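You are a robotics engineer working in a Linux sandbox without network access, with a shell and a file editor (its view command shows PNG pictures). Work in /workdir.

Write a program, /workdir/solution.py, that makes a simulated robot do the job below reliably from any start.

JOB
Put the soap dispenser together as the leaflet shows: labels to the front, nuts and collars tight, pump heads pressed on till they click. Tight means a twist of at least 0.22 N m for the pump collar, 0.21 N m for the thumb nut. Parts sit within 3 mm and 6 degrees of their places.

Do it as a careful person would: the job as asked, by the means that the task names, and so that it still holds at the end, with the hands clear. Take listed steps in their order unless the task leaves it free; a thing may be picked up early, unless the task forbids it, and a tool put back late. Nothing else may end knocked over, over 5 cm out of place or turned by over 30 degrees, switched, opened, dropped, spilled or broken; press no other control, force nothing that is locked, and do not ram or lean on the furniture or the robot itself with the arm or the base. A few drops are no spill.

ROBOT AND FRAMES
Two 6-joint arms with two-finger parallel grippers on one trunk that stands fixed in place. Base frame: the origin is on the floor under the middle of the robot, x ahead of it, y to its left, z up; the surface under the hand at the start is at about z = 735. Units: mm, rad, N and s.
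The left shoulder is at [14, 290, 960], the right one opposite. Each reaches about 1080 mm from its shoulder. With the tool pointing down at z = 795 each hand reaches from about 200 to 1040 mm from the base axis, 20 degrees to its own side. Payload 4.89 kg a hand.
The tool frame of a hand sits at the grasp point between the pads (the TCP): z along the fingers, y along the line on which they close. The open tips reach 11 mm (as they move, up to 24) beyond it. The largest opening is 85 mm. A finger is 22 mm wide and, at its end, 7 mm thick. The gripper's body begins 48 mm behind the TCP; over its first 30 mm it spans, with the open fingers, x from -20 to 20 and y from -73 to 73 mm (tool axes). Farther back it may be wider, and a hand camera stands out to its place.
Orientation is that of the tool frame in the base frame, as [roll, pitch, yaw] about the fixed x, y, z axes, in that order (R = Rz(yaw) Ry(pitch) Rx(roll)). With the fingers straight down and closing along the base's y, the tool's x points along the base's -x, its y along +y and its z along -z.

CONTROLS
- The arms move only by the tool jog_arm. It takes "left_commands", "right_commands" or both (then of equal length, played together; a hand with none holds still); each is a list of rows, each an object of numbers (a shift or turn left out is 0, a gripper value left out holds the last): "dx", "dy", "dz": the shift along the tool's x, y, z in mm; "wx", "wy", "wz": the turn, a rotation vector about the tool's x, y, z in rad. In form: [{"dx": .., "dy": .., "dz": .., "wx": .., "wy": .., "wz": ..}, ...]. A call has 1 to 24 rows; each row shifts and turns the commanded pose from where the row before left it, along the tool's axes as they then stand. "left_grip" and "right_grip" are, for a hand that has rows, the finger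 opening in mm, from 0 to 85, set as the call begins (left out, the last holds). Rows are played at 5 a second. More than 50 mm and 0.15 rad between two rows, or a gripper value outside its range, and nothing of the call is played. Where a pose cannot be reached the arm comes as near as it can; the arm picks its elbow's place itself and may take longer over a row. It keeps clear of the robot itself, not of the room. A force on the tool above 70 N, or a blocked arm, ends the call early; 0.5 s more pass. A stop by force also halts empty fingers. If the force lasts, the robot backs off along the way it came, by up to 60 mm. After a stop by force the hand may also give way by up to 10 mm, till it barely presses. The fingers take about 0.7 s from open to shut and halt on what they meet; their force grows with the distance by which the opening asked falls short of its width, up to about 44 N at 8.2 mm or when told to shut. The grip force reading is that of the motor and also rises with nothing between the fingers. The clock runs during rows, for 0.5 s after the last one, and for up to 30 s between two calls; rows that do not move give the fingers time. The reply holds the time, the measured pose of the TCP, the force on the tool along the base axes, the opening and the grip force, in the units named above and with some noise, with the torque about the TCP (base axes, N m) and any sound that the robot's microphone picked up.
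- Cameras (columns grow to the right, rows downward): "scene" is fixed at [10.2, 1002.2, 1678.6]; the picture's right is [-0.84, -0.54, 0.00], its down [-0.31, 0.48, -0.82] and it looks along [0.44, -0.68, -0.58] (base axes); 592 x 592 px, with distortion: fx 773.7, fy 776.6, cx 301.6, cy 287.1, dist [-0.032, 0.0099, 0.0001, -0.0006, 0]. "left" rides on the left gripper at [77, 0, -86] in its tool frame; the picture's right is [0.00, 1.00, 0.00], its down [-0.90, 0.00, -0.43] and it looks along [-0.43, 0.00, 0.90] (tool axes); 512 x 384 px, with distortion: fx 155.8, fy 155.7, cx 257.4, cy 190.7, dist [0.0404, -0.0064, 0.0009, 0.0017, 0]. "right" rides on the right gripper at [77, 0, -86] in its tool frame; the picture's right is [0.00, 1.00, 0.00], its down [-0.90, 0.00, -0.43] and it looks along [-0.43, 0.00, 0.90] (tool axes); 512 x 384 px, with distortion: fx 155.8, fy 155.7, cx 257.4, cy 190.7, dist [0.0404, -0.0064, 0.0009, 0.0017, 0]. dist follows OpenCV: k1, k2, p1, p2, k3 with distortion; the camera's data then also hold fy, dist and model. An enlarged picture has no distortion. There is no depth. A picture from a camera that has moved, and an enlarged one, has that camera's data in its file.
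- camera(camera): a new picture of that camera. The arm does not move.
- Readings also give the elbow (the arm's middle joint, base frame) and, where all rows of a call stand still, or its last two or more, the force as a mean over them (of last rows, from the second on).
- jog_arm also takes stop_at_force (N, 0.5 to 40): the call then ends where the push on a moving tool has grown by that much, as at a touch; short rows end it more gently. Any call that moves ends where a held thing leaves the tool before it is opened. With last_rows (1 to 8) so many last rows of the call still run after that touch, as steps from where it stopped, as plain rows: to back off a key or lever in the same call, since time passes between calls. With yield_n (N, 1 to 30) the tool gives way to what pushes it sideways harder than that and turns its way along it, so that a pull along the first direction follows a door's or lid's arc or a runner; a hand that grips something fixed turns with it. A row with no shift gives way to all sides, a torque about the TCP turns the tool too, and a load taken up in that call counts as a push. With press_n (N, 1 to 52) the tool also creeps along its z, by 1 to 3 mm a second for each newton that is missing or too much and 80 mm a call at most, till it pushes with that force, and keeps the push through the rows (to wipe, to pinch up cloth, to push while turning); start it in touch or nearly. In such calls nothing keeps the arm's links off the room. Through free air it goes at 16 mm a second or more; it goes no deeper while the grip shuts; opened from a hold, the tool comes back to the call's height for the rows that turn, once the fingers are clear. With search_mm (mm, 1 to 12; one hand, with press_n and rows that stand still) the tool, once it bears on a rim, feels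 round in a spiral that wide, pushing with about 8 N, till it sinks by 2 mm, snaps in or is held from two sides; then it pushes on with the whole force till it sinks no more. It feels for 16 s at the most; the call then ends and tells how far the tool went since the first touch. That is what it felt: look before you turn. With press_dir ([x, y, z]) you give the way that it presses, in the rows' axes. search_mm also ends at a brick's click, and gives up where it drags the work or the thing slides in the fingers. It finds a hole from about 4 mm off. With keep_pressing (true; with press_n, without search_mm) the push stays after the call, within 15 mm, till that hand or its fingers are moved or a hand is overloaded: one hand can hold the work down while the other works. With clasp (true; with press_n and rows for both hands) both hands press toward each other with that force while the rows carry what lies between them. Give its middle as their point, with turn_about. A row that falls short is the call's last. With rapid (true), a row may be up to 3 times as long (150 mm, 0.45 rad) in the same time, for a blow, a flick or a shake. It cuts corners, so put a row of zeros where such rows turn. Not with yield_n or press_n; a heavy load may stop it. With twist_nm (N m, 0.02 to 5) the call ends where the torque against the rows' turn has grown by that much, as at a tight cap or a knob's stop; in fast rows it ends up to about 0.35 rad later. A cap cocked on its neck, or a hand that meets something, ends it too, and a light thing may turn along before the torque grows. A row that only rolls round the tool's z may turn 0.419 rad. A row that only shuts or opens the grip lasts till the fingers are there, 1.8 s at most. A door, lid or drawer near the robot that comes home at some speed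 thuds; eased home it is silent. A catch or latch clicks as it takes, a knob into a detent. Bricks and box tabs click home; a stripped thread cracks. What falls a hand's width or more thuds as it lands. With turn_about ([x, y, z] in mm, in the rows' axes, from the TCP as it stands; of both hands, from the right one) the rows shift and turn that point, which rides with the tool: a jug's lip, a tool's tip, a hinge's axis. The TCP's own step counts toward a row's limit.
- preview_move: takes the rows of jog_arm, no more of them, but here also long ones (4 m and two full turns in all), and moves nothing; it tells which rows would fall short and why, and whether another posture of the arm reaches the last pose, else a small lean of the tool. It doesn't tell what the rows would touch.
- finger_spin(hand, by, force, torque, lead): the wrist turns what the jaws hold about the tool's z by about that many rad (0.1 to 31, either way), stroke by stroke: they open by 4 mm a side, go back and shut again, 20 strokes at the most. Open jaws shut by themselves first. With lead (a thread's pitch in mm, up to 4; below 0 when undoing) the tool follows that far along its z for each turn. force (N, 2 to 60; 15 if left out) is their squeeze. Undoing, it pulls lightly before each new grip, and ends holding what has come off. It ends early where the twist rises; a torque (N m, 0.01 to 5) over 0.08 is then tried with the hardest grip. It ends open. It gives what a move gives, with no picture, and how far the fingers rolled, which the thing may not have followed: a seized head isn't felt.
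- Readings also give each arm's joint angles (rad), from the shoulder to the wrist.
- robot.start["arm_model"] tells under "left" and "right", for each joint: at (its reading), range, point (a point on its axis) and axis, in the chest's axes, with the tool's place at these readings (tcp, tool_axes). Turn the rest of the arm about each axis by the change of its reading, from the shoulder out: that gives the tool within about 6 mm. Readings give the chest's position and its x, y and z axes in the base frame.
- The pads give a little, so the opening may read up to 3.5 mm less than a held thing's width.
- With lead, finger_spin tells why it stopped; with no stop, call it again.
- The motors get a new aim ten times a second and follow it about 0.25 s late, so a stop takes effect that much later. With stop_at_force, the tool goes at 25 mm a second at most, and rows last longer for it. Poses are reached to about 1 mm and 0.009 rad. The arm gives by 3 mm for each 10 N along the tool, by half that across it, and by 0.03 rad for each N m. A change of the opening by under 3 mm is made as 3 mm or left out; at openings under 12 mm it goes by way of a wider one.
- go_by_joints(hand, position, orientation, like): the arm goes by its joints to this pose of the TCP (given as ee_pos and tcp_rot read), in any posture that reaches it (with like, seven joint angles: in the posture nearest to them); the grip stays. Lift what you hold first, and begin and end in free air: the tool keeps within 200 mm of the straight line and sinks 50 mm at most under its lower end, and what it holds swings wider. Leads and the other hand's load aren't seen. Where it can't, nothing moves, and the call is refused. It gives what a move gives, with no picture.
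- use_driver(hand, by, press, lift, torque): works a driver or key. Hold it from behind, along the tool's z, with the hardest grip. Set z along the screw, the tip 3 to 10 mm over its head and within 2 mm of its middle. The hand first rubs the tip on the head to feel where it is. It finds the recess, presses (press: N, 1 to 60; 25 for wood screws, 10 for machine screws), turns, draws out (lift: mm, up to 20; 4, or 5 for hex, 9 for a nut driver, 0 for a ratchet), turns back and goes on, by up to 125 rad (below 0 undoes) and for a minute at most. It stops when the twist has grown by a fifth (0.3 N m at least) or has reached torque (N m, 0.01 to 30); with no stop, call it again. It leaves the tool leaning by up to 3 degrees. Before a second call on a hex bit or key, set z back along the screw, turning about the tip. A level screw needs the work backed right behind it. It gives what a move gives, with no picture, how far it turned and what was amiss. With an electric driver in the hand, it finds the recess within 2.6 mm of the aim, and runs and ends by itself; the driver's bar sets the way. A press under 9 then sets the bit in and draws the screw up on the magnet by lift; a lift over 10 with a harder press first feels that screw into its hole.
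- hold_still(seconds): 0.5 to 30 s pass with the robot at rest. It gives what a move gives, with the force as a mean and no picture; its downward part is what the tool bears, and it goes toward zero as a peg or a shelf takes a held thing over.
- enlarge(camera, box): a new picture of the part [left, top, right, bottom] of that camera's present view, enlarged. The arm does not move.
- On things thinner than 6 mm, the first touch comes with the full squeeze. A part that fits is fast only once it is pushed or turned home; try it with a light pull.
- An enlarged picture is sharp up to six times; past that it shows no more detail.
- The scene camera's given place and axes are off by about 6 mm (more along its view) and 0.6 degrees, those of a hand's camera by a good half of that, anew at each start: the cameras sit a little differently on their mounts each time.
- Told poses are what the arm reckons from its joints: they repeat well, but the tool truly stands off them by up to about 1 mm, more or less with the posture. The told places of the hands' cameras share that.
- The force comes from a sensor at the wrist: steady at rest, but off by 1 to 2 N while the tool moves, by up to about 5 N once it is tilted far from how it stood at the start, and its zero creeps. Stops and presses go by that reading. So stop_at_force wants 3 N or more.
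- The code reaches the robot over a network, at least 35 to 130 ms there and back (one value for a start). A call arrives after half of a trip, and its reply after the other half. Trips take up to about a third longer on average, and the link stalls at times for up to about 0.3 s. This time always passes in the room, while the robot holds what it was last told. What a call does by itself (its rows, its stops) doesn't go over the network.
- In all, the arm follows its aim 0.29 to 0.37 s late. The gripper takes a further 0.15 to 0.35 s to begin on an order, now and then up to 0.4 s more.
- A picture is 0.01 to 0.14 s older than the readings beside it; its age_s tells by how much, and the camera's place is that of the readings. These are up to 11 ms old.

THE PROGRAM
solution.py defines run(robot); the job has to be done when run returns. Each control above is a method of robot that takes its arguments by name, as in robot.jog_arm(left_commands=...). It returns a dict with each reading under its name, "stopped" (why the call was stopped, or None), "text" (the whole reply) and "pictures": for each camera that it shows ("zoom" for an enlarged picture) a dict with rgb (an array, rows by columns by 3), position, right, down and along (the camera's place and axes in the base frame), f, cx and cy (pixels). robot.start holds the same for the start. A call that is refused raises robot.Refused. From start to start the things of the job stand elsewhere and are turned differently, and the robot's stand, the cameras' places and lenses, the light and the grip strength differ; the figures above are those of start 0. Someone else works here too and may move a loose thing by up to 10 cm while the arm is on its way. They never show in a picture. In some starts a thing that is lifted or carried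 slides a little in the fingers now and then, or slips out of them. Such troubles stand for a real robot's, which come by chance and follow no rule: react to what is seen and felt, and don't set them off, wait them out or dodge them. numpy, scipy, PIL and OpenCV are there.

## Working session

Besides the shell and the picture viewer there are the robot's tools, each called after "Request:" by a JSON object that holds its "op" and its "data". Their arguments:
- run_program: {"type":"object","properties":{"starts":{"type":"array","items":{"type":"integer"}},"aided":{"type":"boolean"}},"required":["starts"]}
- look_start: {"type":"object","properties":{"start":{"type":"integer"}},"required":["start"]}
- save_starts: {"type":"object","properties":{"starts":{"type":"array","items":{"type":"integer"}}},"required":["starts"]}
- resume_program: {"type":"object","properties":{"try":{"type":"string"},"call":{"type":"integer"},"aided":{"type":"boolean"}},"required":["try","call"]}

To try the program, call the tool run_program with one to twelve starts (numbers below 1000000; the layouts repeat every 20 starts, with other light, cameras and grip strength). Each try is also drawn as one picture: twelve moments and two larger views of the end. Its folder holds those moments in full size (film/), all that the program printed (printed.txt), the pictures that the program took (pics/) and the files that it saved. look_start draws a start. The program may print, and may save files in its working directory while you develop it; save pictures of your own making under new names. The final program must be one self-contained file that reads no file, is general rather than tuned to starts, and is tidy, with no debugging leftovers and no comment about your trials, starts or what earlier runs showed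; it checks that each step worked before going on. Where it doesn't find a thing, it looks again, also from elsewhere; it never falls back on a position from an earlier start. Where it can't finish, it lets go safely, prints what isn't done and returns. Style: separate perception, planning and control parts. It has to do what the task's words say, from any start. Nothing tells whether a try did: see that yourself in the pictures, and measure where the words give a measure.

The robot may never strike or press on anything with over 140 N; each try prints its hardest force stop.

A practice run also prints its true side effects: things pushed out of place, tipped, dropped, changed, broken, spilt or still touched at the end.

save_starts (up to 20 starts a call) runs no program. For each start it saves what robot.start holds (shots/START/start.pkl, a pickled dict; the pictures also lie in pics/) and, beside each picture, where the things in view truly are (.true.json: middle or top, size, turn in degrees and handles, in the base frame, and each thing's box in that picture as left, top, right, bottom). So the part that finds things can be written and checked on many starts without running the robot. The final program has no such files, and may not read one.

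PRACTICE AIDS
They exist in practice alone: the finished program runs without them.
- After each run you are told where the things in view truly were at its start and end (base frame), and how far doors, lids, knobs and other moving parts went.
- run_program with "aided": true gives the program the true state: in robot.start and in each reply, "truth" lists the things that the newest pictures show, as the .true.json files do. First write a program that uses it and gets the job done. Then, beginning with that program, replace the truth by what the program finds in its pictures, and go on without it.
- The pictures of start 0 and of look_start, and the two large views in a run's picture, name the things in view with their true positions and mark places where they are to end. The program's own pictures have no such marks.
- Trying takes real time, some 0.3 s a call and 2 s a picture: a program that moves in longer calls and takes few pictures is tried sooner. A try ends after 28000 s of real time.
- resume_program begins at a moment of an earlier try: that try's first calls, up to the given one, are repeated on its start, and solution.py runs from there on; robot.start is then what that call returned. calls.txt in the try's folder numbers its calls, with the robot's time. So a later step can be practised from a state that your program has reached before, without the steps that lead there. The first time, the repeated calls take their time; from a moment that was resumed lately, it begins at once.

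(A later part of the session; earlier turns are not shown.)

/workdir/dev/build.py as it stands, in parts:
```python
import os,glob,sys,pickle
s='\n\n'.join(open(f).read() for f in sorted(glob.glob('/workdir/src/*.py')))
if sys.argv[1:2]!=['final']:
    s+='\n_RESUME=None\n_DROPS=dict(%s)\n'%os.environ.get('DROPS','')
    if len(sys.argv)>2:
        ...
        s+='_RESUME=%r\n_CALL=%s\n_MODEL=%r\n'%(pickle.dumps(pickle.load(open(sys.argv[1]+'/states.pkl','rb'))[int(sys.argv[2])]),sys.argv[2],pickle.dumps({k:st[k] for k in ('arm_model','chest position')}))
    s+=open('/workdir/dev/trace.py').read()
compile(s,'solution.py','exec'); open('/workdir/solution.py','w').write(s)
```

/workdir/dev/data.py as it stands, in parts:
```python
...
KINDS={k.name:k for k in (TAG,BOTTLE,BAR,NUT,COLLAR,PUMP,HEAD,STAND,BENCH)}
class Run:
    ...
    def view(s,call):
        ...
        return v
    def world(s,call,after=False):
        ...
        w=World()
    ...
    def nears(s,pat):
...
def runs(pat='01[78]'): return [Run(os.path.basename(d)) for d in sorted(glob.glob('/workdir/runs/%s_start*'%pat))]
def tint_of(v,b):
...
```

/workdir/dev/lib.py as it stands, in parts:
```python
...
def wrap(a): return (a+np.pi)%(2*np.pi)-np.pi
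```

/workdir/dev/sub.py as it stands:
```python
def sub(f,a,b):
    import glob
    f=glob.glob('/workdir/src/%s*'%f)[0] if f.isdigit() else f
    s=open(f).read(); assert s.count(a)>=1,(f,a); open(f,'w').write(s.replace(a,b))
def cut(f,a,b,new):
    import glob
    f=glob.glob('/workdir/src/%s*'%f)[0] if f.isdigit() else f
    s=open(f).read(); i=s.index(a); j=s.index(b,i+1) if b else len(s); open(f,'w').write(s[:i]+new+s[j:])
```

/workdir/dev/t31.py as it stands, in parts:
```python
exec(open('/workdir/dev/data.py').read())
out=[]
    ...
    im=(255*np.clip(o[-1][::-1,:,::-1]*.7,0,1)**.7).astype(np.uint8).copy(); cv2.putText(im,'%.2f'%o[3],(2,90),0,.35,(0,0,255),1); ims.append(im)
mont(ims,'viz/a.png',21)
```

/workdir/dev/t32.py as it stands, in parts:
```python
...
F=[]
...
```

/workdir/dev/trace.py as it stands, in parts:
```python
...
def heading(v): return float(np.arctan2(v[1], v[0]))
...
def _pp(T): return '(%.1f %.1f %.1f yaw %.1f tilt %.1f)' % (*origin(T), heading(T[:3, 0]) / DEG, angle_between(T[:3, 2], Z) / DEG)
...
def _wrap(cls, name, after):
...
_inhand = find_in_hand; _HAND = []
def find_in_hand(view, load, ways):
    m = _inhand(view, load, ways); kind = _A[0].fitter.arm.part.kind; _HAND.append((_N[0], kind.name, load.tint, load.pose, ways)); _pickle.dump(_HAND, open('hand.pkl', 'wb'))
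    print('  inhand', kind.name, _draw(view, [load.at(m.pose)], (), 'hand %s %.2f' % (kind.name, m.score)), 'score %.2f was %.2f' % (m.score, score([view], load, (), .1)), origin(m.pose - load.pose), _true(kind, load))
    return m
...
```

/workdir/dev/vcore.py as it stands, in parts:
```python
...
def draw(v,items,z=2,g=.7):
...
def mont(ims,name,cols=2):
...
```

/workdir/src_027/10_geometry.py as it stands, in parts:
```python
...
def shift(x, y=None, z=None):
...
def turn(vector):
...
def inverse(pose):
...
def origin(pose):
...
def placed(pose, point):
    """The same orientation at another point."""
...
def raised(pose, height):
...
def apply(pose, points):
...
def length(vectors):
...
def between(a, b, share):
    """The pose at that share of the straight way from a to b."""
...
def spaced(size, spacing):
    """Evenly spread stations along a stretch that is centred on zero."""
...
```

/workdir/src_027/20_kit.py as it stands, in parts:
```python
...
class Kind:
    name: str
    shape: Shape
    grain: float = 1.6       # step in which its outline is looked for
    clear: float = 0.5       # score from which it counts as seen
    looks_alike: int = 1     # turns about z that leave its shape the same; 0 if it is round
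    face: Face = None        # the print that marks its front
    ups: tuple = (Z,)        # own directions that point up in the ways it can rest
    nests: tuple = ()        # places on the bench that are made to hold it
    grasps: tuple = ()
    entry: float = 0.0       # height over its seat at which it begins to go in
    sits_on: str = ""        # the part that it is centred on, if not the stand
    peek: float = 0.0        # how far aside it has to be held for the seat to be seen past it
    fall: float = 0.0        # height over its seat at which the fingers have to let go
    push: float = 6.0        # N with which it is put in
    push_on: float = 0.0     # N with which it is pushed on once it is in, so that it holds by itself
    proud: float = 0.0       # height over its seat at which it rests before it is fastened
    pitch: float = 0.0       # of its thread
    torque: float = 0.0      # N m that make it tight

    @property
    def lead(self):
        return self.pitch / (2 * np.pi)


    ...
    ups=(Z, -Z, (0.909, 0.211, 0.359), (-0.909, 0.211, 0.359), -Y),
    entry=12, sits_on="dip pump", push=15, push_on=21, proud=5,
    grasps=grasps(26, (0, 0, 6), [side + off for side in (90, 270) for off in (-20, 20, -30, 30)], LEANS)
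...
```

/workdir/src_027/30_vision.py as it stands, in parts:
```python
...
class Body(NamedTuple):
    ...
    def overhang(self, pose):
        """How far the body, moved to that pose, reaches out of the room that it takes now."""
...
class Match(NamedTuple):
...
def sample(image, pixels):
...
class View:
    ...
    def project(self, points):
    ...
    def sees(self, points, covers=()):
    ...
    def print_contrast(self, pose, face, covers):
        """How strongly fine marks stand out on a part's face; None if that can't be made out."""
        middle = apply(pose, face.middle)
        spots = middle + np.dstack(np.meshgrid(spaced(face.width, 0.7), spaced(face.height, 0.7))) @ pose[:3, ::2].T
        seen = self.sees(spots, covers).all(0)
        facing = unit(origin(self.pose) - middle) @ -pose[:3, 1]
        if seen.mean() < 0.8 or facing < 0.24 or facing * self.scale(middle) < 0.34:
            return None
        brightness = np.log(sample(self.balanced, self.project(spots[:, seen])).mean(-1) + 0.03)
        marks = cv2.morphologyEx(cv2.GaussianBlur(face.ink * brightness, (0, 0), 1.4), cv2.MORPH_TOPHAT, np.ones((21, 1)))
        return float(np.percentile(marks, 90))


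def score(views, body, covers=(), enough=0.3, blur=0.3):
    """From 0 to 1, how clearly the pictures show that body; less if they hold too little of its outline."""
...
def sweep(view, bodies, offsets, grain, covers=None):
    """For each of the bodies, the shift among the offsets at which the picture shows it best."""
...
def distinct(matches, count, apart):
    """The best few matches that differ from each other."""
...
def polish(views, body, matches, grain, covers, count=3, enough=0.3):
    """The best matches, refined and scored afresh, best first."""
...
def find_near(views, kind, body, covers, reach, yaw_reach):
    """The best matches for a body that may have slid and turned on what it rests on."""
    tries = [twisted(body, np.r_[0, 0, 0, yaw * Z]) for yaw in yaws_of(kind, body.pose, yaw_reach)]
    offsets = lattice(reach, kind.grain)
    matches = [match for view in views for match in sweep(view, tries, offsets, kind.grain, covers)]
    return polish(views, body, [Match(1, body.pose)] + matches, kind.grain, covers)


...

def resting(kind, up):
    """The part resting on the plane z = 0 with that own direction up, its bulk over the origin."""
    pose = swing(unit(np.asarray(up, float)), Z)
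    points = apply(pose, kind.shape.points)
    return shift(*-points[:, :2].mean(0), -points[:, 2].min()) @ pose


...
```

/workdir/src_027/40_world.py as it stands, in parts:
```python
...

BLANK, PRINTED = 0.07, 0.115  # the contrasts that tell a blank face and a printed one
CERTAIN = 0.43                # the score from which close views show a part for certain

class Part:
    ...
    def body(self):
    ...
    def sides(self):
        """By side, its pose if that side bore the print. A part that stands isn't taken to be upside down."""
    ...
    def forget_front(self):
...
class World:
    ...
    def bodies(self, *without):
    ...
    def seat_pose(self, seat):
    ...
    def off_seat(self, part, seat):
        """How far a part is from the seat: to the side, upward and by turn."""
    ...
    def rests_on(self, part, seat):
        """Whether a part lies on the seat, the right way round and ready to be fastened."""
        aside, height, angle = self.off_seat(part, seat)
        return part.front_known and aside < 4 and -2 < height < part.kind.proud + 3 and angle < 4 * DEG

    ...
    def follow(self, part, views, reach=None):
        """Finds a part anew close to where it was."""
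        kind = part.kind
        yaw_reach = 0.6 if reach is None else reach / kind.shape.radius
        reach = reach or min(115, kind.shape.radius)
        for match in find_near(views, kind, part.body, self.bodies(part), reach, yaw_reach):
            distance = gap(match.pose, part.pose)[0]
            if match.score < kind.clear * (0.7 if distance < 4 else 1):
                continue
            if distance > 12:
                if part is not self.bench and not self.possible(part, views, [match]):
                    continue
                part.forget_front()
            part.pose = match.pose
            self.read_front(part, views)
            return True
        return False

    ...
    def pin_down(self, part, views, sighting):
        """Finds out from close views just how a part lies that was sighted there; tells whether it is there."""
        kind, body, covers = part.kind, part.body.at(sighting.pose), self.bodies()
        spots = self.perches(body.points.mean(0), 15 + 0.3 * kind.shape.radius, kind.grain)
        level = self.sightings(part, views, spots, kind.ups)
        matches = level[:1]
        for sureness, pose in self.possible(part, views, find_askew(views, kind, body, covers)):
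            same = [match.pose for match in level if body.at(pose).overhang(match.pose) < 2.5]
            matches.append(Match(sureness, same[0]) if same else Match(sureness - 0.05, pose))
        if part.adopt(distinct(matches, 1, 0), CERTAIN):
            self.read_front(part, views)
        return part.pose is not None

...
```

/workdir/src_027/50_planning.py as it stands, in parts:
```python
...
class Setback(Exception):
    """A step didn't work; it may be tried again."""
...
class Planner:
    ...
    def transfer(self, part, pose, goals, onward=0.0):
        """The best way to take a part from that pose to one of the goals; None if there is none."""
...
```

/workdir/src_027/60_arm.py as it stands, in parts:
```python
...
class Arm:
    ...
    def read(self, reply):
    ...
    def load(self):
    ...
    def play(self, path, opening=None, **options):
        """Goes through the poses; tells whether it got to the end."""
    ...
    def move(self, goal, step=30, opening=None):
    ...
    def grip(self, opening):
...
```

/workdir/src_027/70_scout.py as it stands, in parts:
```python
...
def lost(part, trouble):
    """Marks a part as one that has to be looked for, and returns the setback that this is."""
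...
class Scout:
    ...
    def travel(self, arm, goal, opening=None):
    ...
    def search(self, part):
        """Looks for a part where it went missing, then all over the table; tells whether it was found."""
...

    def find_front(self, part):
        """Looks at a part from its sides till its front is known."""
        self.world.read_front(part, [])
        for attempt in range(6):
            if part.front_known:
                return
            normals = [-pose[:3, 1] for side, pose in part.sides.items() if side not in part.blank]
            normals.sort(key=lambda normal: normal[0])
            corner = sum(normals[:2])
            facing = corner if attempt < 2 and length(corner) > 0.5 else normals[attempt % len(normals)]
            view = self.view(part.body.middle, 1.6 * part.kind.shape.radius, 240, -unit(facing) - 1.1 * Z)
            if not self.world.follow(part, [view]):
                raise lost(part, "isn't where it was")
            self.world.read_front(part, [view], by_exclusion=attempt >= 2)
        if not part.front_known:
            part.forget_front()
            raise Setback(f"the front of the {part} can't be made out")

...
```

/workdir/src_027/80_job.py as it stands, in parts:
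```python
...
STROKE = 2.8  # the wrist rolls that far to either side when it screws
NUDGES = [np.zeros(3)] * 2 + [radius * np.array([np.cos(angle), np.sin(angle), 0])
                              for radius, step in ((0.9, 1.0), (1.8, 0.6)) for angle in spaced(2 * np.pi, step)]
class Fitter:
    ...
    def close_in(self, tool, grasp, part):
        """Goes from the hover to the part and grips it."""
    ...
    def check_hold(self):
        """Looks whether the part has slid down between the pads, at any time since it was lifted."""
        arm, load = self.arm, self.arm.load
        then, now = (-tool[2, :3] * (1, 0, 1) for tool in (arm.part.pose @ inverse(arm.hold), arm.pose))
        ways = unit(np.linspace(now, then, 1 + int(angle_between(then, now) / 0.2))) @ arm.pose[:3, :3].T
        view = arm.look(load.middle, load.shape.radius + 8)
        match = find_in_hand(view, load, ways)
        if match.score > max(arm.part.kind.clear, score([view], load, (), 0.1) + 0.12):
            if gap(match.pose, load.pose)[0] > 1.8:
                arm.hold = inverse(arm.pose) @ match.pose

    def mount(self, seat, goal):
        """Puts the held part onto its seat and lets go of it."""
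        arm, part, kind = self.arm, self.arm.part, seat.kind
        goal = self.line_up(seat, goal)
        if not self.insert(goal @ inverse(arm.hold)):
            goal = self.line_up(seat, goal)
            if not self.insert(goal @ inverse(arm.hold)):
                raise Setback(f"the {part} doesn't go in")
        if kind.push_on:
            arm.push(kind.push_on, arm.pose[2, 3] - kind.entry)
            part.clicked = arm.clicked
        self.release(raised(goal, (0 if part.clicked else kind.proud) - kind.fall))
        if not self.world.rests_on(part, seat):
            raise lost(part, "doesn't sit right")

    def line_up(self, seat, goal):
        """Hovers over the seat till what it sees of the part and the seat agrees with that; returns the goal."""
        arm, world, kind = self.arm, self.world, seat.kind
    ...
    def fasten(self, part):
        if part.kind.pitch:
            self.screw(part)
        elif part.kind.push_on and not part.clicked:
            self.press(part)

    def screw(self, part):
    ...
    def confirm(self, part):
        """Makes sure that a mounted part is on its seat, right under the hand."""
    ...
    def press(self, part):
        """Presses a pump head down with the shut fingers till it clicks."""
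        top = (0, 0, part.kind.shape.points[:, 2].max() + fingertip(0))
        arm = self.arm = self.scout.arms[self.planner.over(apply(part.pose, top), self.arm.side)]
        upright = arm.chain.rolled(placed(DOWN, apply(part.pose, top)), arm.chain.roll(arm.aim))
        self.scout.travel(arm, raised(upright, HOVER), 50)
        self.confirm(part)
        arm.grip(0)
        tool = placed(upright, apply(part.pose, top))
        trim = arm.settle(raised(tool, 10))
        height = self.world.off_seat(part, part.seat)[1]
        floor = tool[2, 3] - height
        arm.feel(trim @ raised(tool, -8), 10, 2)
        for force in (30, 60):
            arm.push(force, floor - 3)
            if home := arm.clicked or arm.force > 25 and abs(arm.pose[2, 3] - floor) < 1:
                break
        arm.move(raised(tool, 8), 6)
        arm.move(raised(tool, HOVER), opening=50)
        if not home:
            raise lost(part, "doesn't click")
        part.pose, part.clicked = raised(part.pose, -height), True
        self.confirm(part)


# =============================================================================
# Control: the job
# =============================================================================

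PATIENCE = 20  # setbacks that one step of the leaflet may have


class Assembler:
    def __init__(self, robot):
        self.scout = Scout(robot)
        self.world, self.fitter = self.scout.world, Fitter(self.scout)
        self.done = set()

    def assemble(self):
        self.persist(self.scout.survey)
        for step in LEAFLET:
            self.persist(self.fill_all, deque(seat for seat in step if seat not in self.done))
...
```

```bash
cd /workdir && cat > dev/t33.py <<'EOF'
exec(open('/workdir/dev/data.py').read())
out=[]
for r in runs('02[4567]'):
    for l in r.lines:
        m=re.match(r'  near name tag \[(\d+)\] score (\S+) \((\S+) (\S+) (\S+) yaw (\S+) tilt (\S+)\)',l)
        m2=re.match(r'  PIN #\d+ \w+ name tag True .* to \S+ \((\S+) (\S+) (\S+) yaw .*?\) \[(\d+), (\d+), (\d+)\]',l)
        if m and float(m[2])>.42: calls=[r.call[int(m[1])]]; o=np.array(m.groups()[2:5],float)
        elif m2: c=r.call[int(m2[4])]; calls=[k for k in r.files if k<=c][-3:]; o=np.array(m2.groups()[:3],float)
        else: continue
        for call in calls:
            if call not in r.files: continue
            v=r.view(call); best=None
            for after in (False,True):
                w=r.world(call,after)
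                for p in w.parts:
                    if p.kind is TAG and p.pose is not None and length(origin(p.pose)-o)<3: best=(w,p)
            if not best: continue
            w,q=best
            for s,pose in q.sides.items():
                c=v.print_contrast(pose,TAG.face,w.bodies(q))
                if c is None: continue
                middle=apply(pose,TAG.face.middle)
                spots=middle+np.dstack(np.meshgrid(spaced(36,0.7),spaced(12,0.7)))@pose[:3,::2].T
                seen=v.sees(spots,w.bodies(q)).all(0)
                b=cv2.GaussianBlur(np.log(sample(v.balanced,v.project(spots[:,seen])).mean(-1)+.03),(0,0),1.4)
                out.append((r.name,call,len(q.sides),c,[np.percentile(cv2.morphologyEx(b,cv2.MORPH_TOPHAT,np.ones((k,1))),90) for k in (9,11,13)],sample(v.balanced,v.project(spots))))
out.sort(key=lambda x:-x[4][1]); ims=[]
for o in out:
    im=cv2.resize((255*np.clip(o[-1][::-1,:,::-1]*.7,0,1)**.7).astype(np.uint8),None,fx=2,fy=2); im=np.vstack([im,im[:12]*0+255]); cv2.putText(im,'%d %.2f %.3f %.3f'%(o[2],o[3],o[4][0],o[4][1]),(0,im.shape[0]-2),0,.3,(0,0,255),1); ims.append(im)
print(len(ims)); mont(ims[-140:],'viz/a.png',14)
EOF
python3 dev/t33.py; sed -i 's/(9,13)/(9,11)/' dev/t32.py; python3 dev/t32.py | sed -n 5,8p
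```

```text
184
k9 label [0.057, 0.057, 0.058, 0.064, 0.066, 0.177, 0.182, 0.184, 0.189, 0.2] 
   blank [0.0, 0.001, 0.001, 0.001, 0.001, 0.023, 0.025, 0.026, 0.028, 0.03]
k13 label [0.075, 0.078, 0.079, 0.086, 0.086, 0.217, 0.219, 0.223, 0.226, 0.248] 
   blank [0.001, 0.001, 0.001, 0.003, 0.003, 0.033, 0.033, 0.034, 0.036, 0.038]
```

View /workdir/viz/a.png

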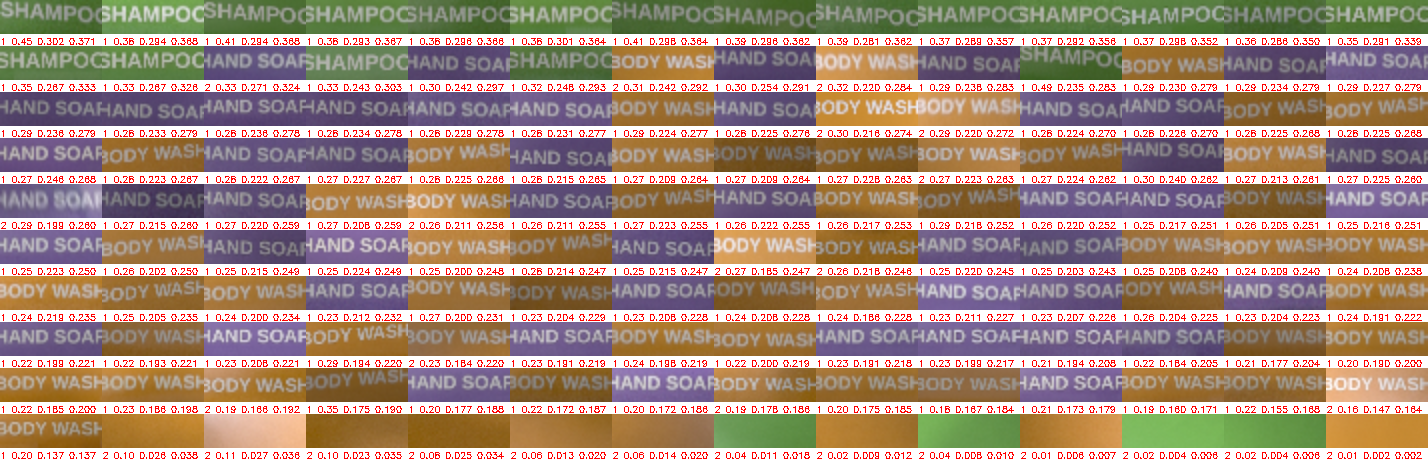

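```bash
cd /workdir && cat > /tmp/e.py <<'EOF'
exec(open('/workdir/dev/sub.py').read())
sub('30','np.ones((21, 1))','np.ones((11, 1))')
sub('40','BLANK, PRINTED = 0.07, 0.115  # the','BLANK, PRINTED = 0.045, 0.075  # the')
sub('40','CERTAIN = 0.43                #','CERTAIN = 0.43                 #')
sub('40','overhang(match.pose) < 2.5]','overhang(match.pose) < 1.6 * kind.grain]')
sub('30','''    return polish(views, body, [Match(1, body.pose)] + matches, kind.grain, covers)
''','''    unmoved, moved = (polish(views, body, rough, kind.grain, covers) for rough in ([Match(1, body.pose)], matches))
    return unmoved + moved if not moved or moved[0].score < unmoved[0].score + 0.03 else moved + unmoved
''')
cut('30','def find_in_hand','def resting','''def find_in_hand(view, load, ways, spins):
    """The best match for a held part that may have slid along any of those ways, and spun about its own axis."""
    slides = (np.arange(0, 12, 0.4)[:, None, None] * ways).reshape(-1, 3)
    spun = sweep(view, [load.at(load.pose @ turn(spin * Z)) for spin in spins], slides, 0.6, ())
    poses = [shift(slide) @ load.pose for slide in slides] + [match.pose for match in spun]
    return distinct([Match(score([view], load.at(pose), (), 0.1) - 0.5 * gap(pose, load.pose)[1], pose)
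                     for pose in poses], 1, 0)[0]


''')
sub('80','''        match = find_in_hand(view, load, ways)
        if match.score > max(arm.part.kind.clear, score([view], load, (), 0.1) + 0.12):
            if gap(match.pose, load.pose)[0] > 1.8:
''','''        match = find_in_hand(view, load, ways, spaced(0.6, 0.015) if arm.part.kind in (BOTTLE, HEAD) else ())
        if match.score > max(arm.part.kind.clear, score([view], load, (), 0.1) + 0.12):
            distance, angle = gap(match.pose, load.pose)
            if distance > 1.8 or angle > 2 * DEG:
''')
sub('dev/trace.py','def find_in_hand(view, load, ways):\n    m = _inhand(view, load, ways)','def find_in_hand(view, load, ways, spins):\n    m = _inhand(view, load, ways, spins)')
sub('dev/trace.py',"origin(m.pose - load.pose), _true","origin(m.pose - load.pose), 'spin %.1f' % (gap(m.pose, load.pose)[1] / DEG), _true")
EOF
python3 /tmp/e.py; grep -n "def spaced" -A4 src/10*; cat > dev/t34.py <<'EOF'
exec(open('/workdir/dev/data.py').read())
n=0;t=time.time()
for r in runs('02[4567]'):
    L=[l for l in r.lines if l.startswith('  inhand')]
    for (call,name,tint,pose,ways),l in zip(pickle.load(open(r.d+'/hand.pkl','rb')),L):
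        k=KINDS[name]
        if k not in (BOTTLE,HEAD) or call not in r.files: continue
        v=r.view(call); load=Body(k.shape,pose,tint); m=find_in_hand(v,load,ways,spaced(.6,.015)); was=score([v],load,(),.1); n+=1
        d,a=gap(m.pose,pose); ok=m.score>max(k.clear,was+.12)
        ty=re.search(r'yaw (\S+)',l); err=wrap(float(ty[1])*DEG-heading(pose[:3,0]))/DEG if ty and pose[2,2]>.9 else 0
        if k is BOTTLE: err=(err+45)%90-45
        if ok and (d>1.8 or a>2*DEG) or a>2*DEG or abs(err)>2: print(r.name,call,name,ok,'%.2f was %.2f d %.1f spin %.1f true %.1f'%(m.score,was,d,wrap(heading(m.pose[:3,0])-heading(pose[:3,0]))/DEG,err),l.split('TRUE')[-1])
print(n,time.time()-t)
EOF
python3 dev/t34.py
```

```text
105:def spaced(size, spacing):
106-    """Evenly spread stations along a stretch that is centred on zero."""
107-    count = max(1, int(size / spacing + 0.437))
108-    return ((np.arange(count) + 0.5) / count - 0.5) * size
109-Traceback (most recent call last):
  File "/workdir/dev/t34.py", line 5, in <module>
    for (call,name,tint,pose,ways),l in zip(pickle.load(open(r.d+'/hand.pkl','rb')),L):
                                                        ~~~~^^^^^^^^^^^^^^^^^^^^^^
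FileNotFoundError: [Errno 2] No such file or directory: '/workdir/runs/024_start119/hand.pkl'
```

```bash
cd /workdir && sed -i "s/^    L=\[l for l in r.lines if l.startswith('  inhand')\]/&\n    if not L: continue/" dev/t34.py && python3 dev/t34.py
```

```text
024_start130 296 bottle False 0.83 was 0.82 d 0.0 spin -0.0 true 0.0  d[ 1.01  0.56 -0.08] yaw -67.0 tilt 90
025_start112 109 bottle False 0.71 was 0.62 d 0.8 spin -2.1 true 0.2  d[-0.79  0.63 -0.2 ] yaw -91.0 tilt 0
025_start113 599 pump head True 0.73 was 0.39 d 1.2 spin 2.1 true 0.8  d[1.35 0.19 0.51] yaw 88.0 tilt 1
025_start125 167 bottle False 0.26 was 0.22 d 0.8 spin -3.9 true -0.3  d[-0.45  0.3  -1.03] yaw -90.0 tilt 1
026_start104 1134 pump head True 0.67 was 0.34 d 0.8 spin 0.4 true -13.6  d[  72.66 -100.31 -227.64] yaw -105.0 tilt 140
026_start106 961 pump head False 0.72 was 0.70 d 0.0 spin 0.4 true 154.9  d[-116.59  -43.91 -231.5 ] yaw 65.0 tilt 180
026_start106 1098 pump head False 0.53 was 0.45 d 1.2 spin -4.2 true 0.0  d[ 0.02  1.35 -1.84] yaw -107.0 tilt 67
026_start116 884 pump head False 0.60 was 0.60 d 0.0 spin 0.0 true -69.9  d[  -3.76  -92.32 -234.4 ] yaw -155.0 tilt 90
026_start117 232 bottle False 0.35 was 0.31 d 1.6 spin 2.1 true -0.8  d[-0.78  2.05 -0.6 ] yaw -92.0 tilt 0
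026_start117 823 pump head False 0.63 was 0.53 d 0.4 spin 1.3 true 3.6  d[  64.81 -150.23 -230.8 ] yaw -88.0 tilt 180
026_start118 262 bottle False 0.58 was 0.52 d 0.4 spin -2.1 true -3.3  d[-0.71 -0.03  0.38] yaw -95.0 tilt 1
026_start118 1232 pump head True 0.81 was 0.32 d 3.6 spin -1.3 true -1.9  d[-0.4   0.49 -0.36] yaw -122.0 tilt 2
026_start118 1288 pump head True 0.64 was 0.31 d 2.0 spin -7.4 true 0.0  d[142.1  -79.61 133.75] yaw -91.0 tilt 0
026_start118 1305 pump head False 0.34 was 0.01 d 1.6 spin -1.3 true 89.3  d[142.18 -79.84 130.31] yaw -91.0 tilt 0
026_start121 239 bottle True 0.81 was 0.65 d 4.8 spin 0.0 true 0.4  d[ 0.63  0.43 -5.1 ] yaw 92.0 tilt 0
027_start201 118 bottle True 0.95 was 0.81 d 2.4 spin -1.3 true -0.0  d[ 0.58 -0.35 -1.33] yaw 30.0 tilt 0
027_start201 214 bottle False 0.64 was 0.62 d 0.0 spin 2.1 true 0.2  d[ 0.98 -0.43 -0.3 ] yaw 92.0 tilt 0
027_start201 679 pump head True 0.67 was 0.21 d 0.8 spin 7.3 true 7.5  d[ 0.8   2.33 -0.65] yaw 99.0 tilt 1
027_start201 702 pump head False 0.74 was 0.68 d 0.4 spin 0.0 true 7.8  d[  4.66 -74.39 -63.1 ] yaw 99.0 tilt 1
027_start202 151 bottle False 0.96 was 0.90 d 0.4 spin 2.1 true 0.1  d[ 0.48 -0.1  -0.13] yaw 60.0 tilt 0
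027_start207 201 bottle False 0.51 was 0.51 d 0.0 spin -2.1 true 0.2  d[ 0.97 -0.61 -0.  ] yaw -91.0 tilt 0
027_start209 122 bottle False 0.79 was 0.70 d 0.4 spin -3.0 true -2.9  d[ 0.43 -0.09  0.1 ] yaw -90.0 tilt 0
027_start209 186 bottle False 0.13 was 0.02 d 4.4 spin 3.0 true 0.2  d[-2.3   2.45 -4.87] yaw -87.0 tilt 3
027_start209 272 bottle False 0.15 was 0.11 d 6.4 spin 4.7 true 0.4  d[-4.29  0.7  -6.07] yaw -60.0 tilt 4
183 34.613245487213135
```

```bash
cd /workdir && cat > dev/t35.py <<'EOF'
exec(open('/workdir/dev/data.py').read())
ims=[]
r=Run('026_start118')
for (call,name,tint,pose,ways) in pickle.load(open(r.d+'/hand.pkl','rb')):
    if call in (1288,1305):
        v=r.view(call); load=Body(HEAD.shape,pose,tint); m=find_in_hand(v,load,ways,spaced(.6,.015)); ims.append(draw(v,[load.at(m.pose)],text=str(call)))
E={}
for r in runs('02[457]'):
    for n in r.nears('pump head|name tag|bottle|lock bar'):
        if n['d'] is None or length(n['d'])>8 or n['call'] not in r.files: continue
        v=r.view(n['call']); k=n['kind']; w=r.world(n['call'],True)
        b=Body(k.shape,n['pose'],'black' if k is HEAD else ''); 
        if k in (TAG,BOTTLE): b=b._replace(tint=tint_of(v,b))
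        cov=[c for c in w.bodies() if not (c.shape is k.shape and gap(c.pose,b.pose)[0]<10)]
        m=find_near([v],k,b,cov,8,8/k.shape.radius)[0]
        per=360/(k.looks_alike); f=lambda P:(n['yaw']-heading(P[:3,0])/DEG+per/2)%per-per/2
        E.setdefault(k.name,[]).append((f(n['pose']),f(m.pose)))
        if abs(f(m.pose))>2 or gap(m.pose,b.pose)[1]>1.5*DEG or gap(m.pose,b.pose)[0]>1: print(r.name,n['call'],k.name,'z%.0f'%b.pose[2,3],'%.2f->%.2f'%(n['score'],m.score),'%.1f->%.1f'%E[k.name][-1],n['d'],origin(m.pose-b.pose)); ims.append(draw(v,[b.at(m.pose)],covers=cov,text=r.name+' %d'%n['call']))
for k,e in E.items(): print(k,len(e),np.std(e,0),np.abs(e).max(0))
mont(ims[:9],'viz/a.png')
EOF
python3 dev/t35.py
```

```text
025_start112 409 bottle z759 0.64->0.58 -2.3->-2.9 [ 0.29 -0.51 -0.51] [-0.11 -0.17  0.  ]
025_start113 104 name tag z735 0.81->0.77 1.5->-0.0 [ 0.72 -0.55  0.  ] [ 0.01 -0.52  0.  ]
025_start118 355 bottle z759 0.59->0.59 -2.0->-2.5 [-0.14 -0.53 -0.51] [-0.07 -0.2   0.  ]
025_start119 127 bottle z759 0.72->0.72 2.2->2.1 [ 0.16  0.16 -0.5 ] [0.05 0.04 0.  ]
025_start130 63 name tag z747 0.86->0.82 1.0->-0.5 [ 0.49 -0.78  0.  ] [ 0.31 -0.1  -0.  ]
025_start130 330 bottle z759 0.60->0.55 -1.7->-2.2 [ 0.05 -1.15 -0.5 ] [-0.21 -0.1   0.  ]
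025_start130 350 bottle z759 0.63->0.49 -1.0->-4.5 [-0.02 -1.15 -0.5 ] [-1.09 -1.01  0.  ]
025_start135 64 name tag z747 0.85->0.86 0.8->-2.0 [-0.29  0.95  0.  ] [-0.   -0.17 -0.  ]
025_start135 396 bottle z759 0.51->0.51 -0.2->3.5 [ 0.63 -0.25 -0.5 ] [-0.79 -0.34 -0.  ]
025_start135 416 bottle z759 0.63->0.63 -2.0->-2.3 [ 0.62  0.22 -0.5 ] [-0.13 -0.2   0.  ]
027_start200 360 bottle z759 0.61->0.59 -1.8->-2.0 [-0.51  0.41 -0.5 ] [-0.05 -0.07  0.  ]
027_start201 437 bottle z759 0.77->0.75 -1.8->-2.2 [ 0.32 -0.15 -0.51] [-0.08 -0.11  0.  ]
027_start201 693 pump head z916 0.52->0.85 6.4->0.2 [0.21 2.16 0.48] [ 0.    0.06 -0.  ]
027_start207 380 bottle z759 0.59->0.60 -1.9->-2.3 [-0.2 -0.8 -0.5] [-0.11 -0.18  0.  ]
027_start207 400 bottle z759 0.66->0.64 -2.5->-2.2 [ 0.16 -0.82 -0.5 ] [0.05 0.09 0.  ]
027_start209 513 bottle z759 0.52->0.60 -1.0->-2.5 [ 0.13 -0.83 -0.5 ] [-0.27 -0.29  0.  ]
027_start209 533 bottle z759 0.64->0.59 -2.0->-2.6 [ 0.15 -1.33 -0.51] [-0.16 -0.15  0.  ]
027_start214 360 bottle z759 0.59->0.58 3.1->3.5 [ 1.08 -0.02 -0.5 ] [-0.08 -0.06  0.  ]
027_start214 381 bottle z759 0.65->0.68 -1.1->-2.1 [ 0.23  0.12 -0.5 ] [-0.16 -0.16  0.  ]
027_start218 336 bottle z759 0.63->0.59 0.7->-2.1 [-0.56 -0.06 -0.51] [-0.54  0.15  0.  ]
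name tag 120 [0.51 0.54] [1.7  2.03]
bottle 220 [0.73 0.9 ] [3.1  4.52]
lock bar 37 [0.37 0.37] [0.7 0.7]
pump head 110 [0.68 0.32] [6.4  0.71]
```

View /workdir/viz/a.png

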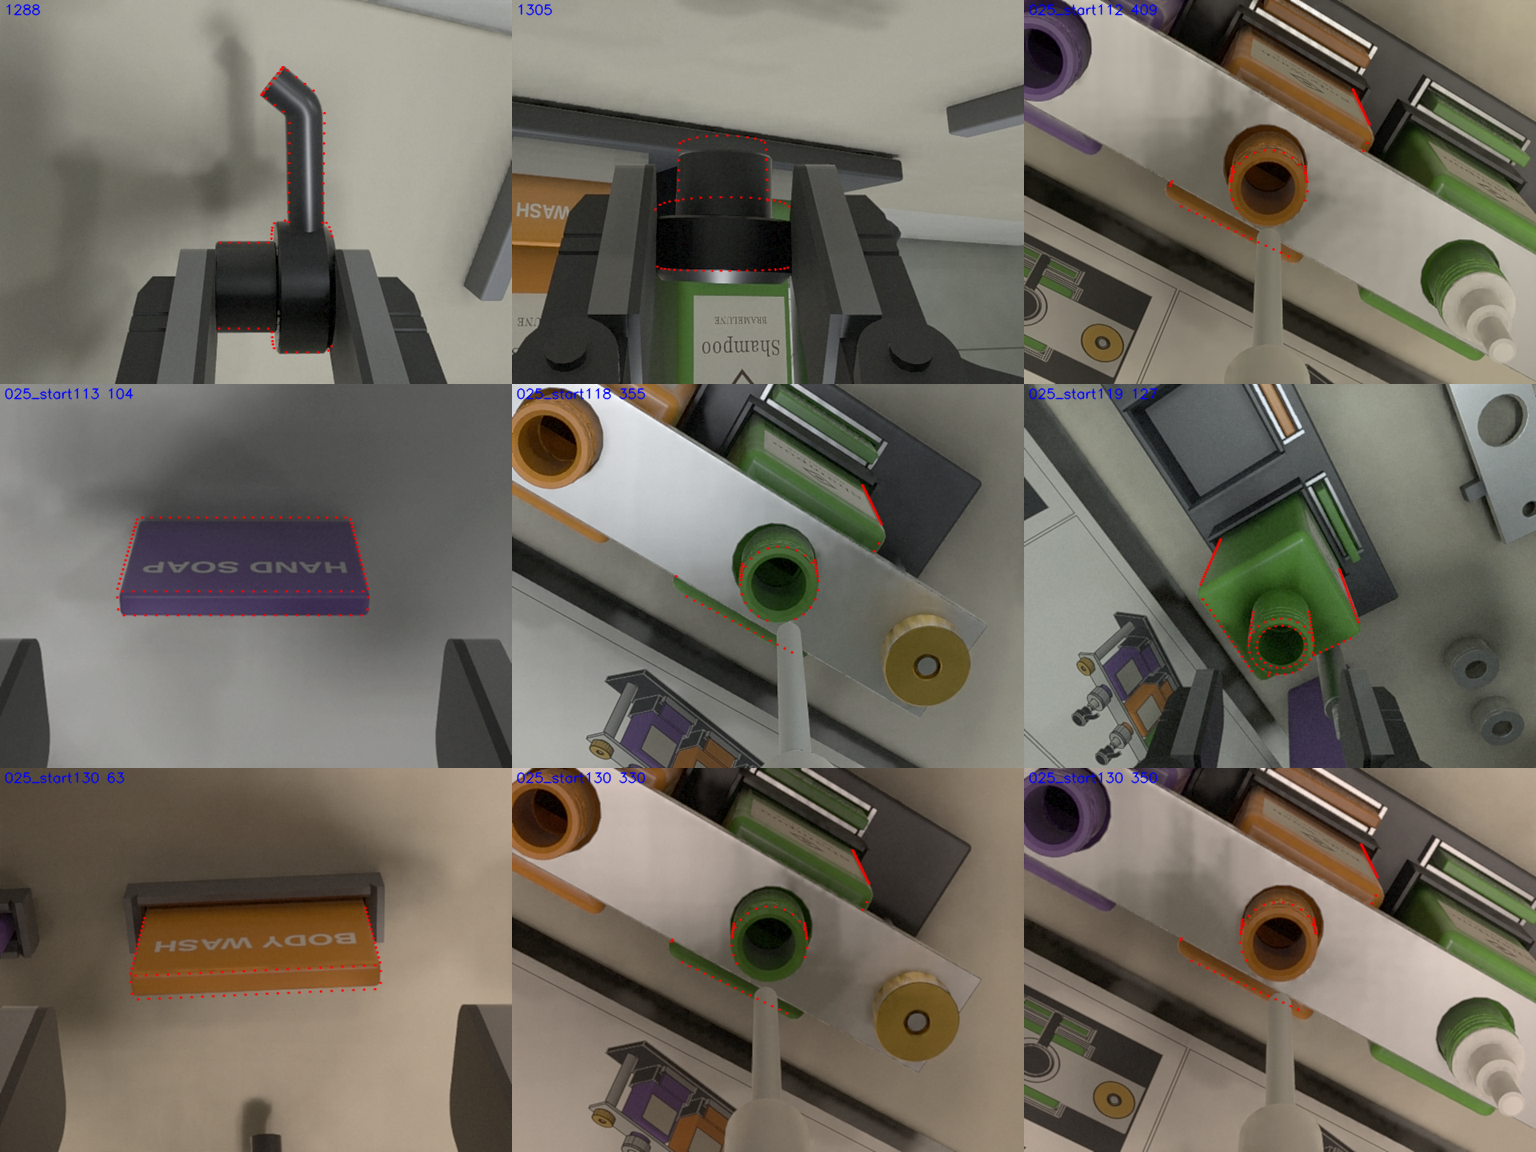

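```bash
cd /workdir && cat > /tmp/e.py <<'EOF'
exec(open('/workdir/dev/sub.py').read())
sub('20','''    pitch: float = 0.0       # of its thread
''','''    play: float = 4 * DEG    # by how much it may be turned from its seat before it is fastened
    pitch: float = 0.0       # of its thread
''')
sub('20','push=15, push_on=21, proud=5,','push=15, push_on=21, proud=5, play=25 * DEG,')
sub('40','and angle < 4 * DEG','and angle < part.kind.play')
sub('40','yaw_reach = 0.6 if reach is None else reach / kind.shape.radius','yaw_reach = 0.6 if reach is None else max(reach / kind.shape.radius, kind.play)')
sub('80','''        elif part.kind.push_on and not part.clicked:
            self.press(part)
''','''        elif part.kind is HEAD:
            if not part.clicked:
                self.press(part)
            if self.world.off_seat(part, part.seat)[2] > SPOUT_PLAY:
                self.swivel(part)
''')
sub('80','''NUDGES = [''','''SPOUT_PLAY = 3 * DEG
NUDGES = [''')
sub('80','''        part.pose, part.clicked = raised(part.pose, -height), True
        self.confirm(part)
''','''        part.pose, part.clicked = raised(part.pose, -height), True
        self.confirm(part)

    def swivel(self, part):
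        """Gently turns a pump head on its stem till its spout points to the front."""
        if not (plan := self.planner.transfer(part, part.pose, self.world.seat_pose(part.seat)[None])):
            raise Setback(f"the hand has no room round the {part}")
        arm = self.arm = self.scout.arms[plan.side]
        self.scout.travel(arm, part.pose @ plan.grasp.tool @ shift(-HOVER * Z), plan.grasp.opening)
        self.confirm(part)
        self.close_in(part.pose @ plan.grasp.tool, plan.grasp, part)
        motion = placed(self.world.seat_pose(part.seat), origin(part.pose)) @ inverse(part.pose)
        arm.play([between(arm.aim, motion @ arm.aim, share) for share in np.linspace(0.1, 1, 10)], twist_nm=0.18)
        part.pose = motion @ part.pose
        arm.grip(plan.grasp.opening)
        arm.move(arm.aim @ shift(-HOVER * Z), 20)
        self.confirm(part)
        if self.world.off_seat(part, part.seat)[2] > SPOUT_PLAY:
            raise Setback("a spout doesn't point to the front")
''')
sub('80','''            raise lost(part, "doesn't sit right")
''','''            raise lost(part, "doesn't sit right")
        part.forget_front()  # so that the label is read once more where it now is
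        self.scout.find_front(part, -goal[:3, 1])
''')
sub('70','''    def find_front(self, part):
        """Looks at a part from its sides till its front is known."""''','''    def find_front(self, part, first=-X):
        """Looks at a part from its sides, beginning with those that face a given way, till its front is known."""''')
sub('70','normals.sort(key=lambda normal: normal[0])','normals.sort(key=lambda normal: -normal @ first)')
open('dev/trace.py','a').write('''def _lineup(f, self, seat, goal):
    g = f(self, seat, goal)
    return g @ turn((0.2 if seat.place[0] else -0.12) * Z) if _DROPS.get('twist') and seat.kind is HEAD else g
_wrap(Fitter, 'line_up', _lineup)
_wrap(Fitter, 'swivel', _say)
def _contrast(f, self, pose, face, covers):
    c = f(self, pose, face, covers)
    if c is not None and face.ink < 0: print('  print %.3f' % c, _pp(pose))
    return c
_wrap(View, 'print_contrast', _contrast)
''')
EOF
python3 /tmp/e.py; DROPS="twist=1" python3 dev/build.py runs/027_start201 668
```

```text
(no output)
```

Request:
{"op": "resume_program", "data": {"try": "027_start201", "call": 668, "aided": true}}

```text
start 201: the program ran to its end; ended at 1333 s after 94 calls; force stops 0; side effects: none; picture: runs/029_start201/film.png
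truly, at the start (base frame, mm): dispenser stand middle [750.0, 28.0, 816.0], turned 92.0 degrees; green dispenser bottle middle [623.0, 511.0, 762.0], turned -63.0 degrees; dip pump middle [840.0, -207.0, 828.0], turned -90.0 degrees; green name tag middle [660.0, -357.0, 764.0], turned -90.0 degrees; orange dispenser bottle middle [861.0, 339.0, 813.0], turned -128.0 degrees; dip pump middle [840.0, -282.0, 828.0], turned -90.0 degrees; orange name tag middle [660.0, -207.0, 764.0], turned -90.0 degrees; purple dispenser bottle middle [515.0, 310.0, 762.0], turned -176.0 degrees; dip pump middle [840.0, -357.0, 828.0], turned -90.0 degrees; purple name tag middle [660.0, -282.0, 764.0], turned -90.0 degrees; lock bar middle [660.0, 18.0, 759.0], turned -90.0 degrees; pump collar middle [745.0, 316.0, 757.0], turned -90.0 degrees; pump head middle [740.0, -207.0, 758.0], turned -90.0 degrees; pump collar middle [745.0, 401.0, 757.0], turned -90.0 degrees; pump head middle [740.0, -282.0, 758.0], turned -90.0 degrees; pump collar middle [745.0, 231.0, 757.0], turned -90.0 degrees
truly, at the end (base frame, mm): dispenser stand middle [750.0, 28.0, 816.0], turned 92.0 degrees; green dispenser bottle middle [747.0, -50.0, 825.0], turned 91.0 degrees; orange dispenser bottle middle [745.0, 28.0, 825.0], turned 93.0 degrees; dip pump middle [745.0, 28.0, 851.0], turned -57.0 degrees; purple dispenser bottle middle [743.0, 106.0, 825.0], turned 90.0 degrees; dip pump middle [743.0, 106.0, 851.0], turned -101.0 degrees; lock bar middle [745.0, 28.0, 867.0], turned -88.0 degrees; pump collar middle [747.0, -50.0, 888.0], turned -126.0 degrees; pump head middle [763.0, -50.0, 927.0], turned 91.0 degrees; pump collar middle [743.0, 106.0, 888.0], turned -156.0 degrees; pump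 head middle [761.0, 29.0, 928.0], turned 91.0 degrees; pump collar middle [745.0, 28.0, 888.0], turned -168.0 degrees; pump head middle [758.0, 107.0, 927.0], turned 92.0 degrees; thumb nut middle [749.0, -107.0, 878.0], turned -171.0 degrees; thumb nut middle [741.0, 163.0, 878.0], turned -150.0 degrees
.............................................................................................................................................................................................................................................................................................................................................................................................................................................................................................................................................................................................................................................................................................................................................................................................................................................................................................................................................................................................................................................................................................................................................................................................................................................................................................................................................................................................................................................................................................................................................................................................................................................................................................................................................................................................................................................................................................................................................................................................................................................................................................................................................................................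......................................................................................................................................................................................................................................................................................................................................................................................................................
```

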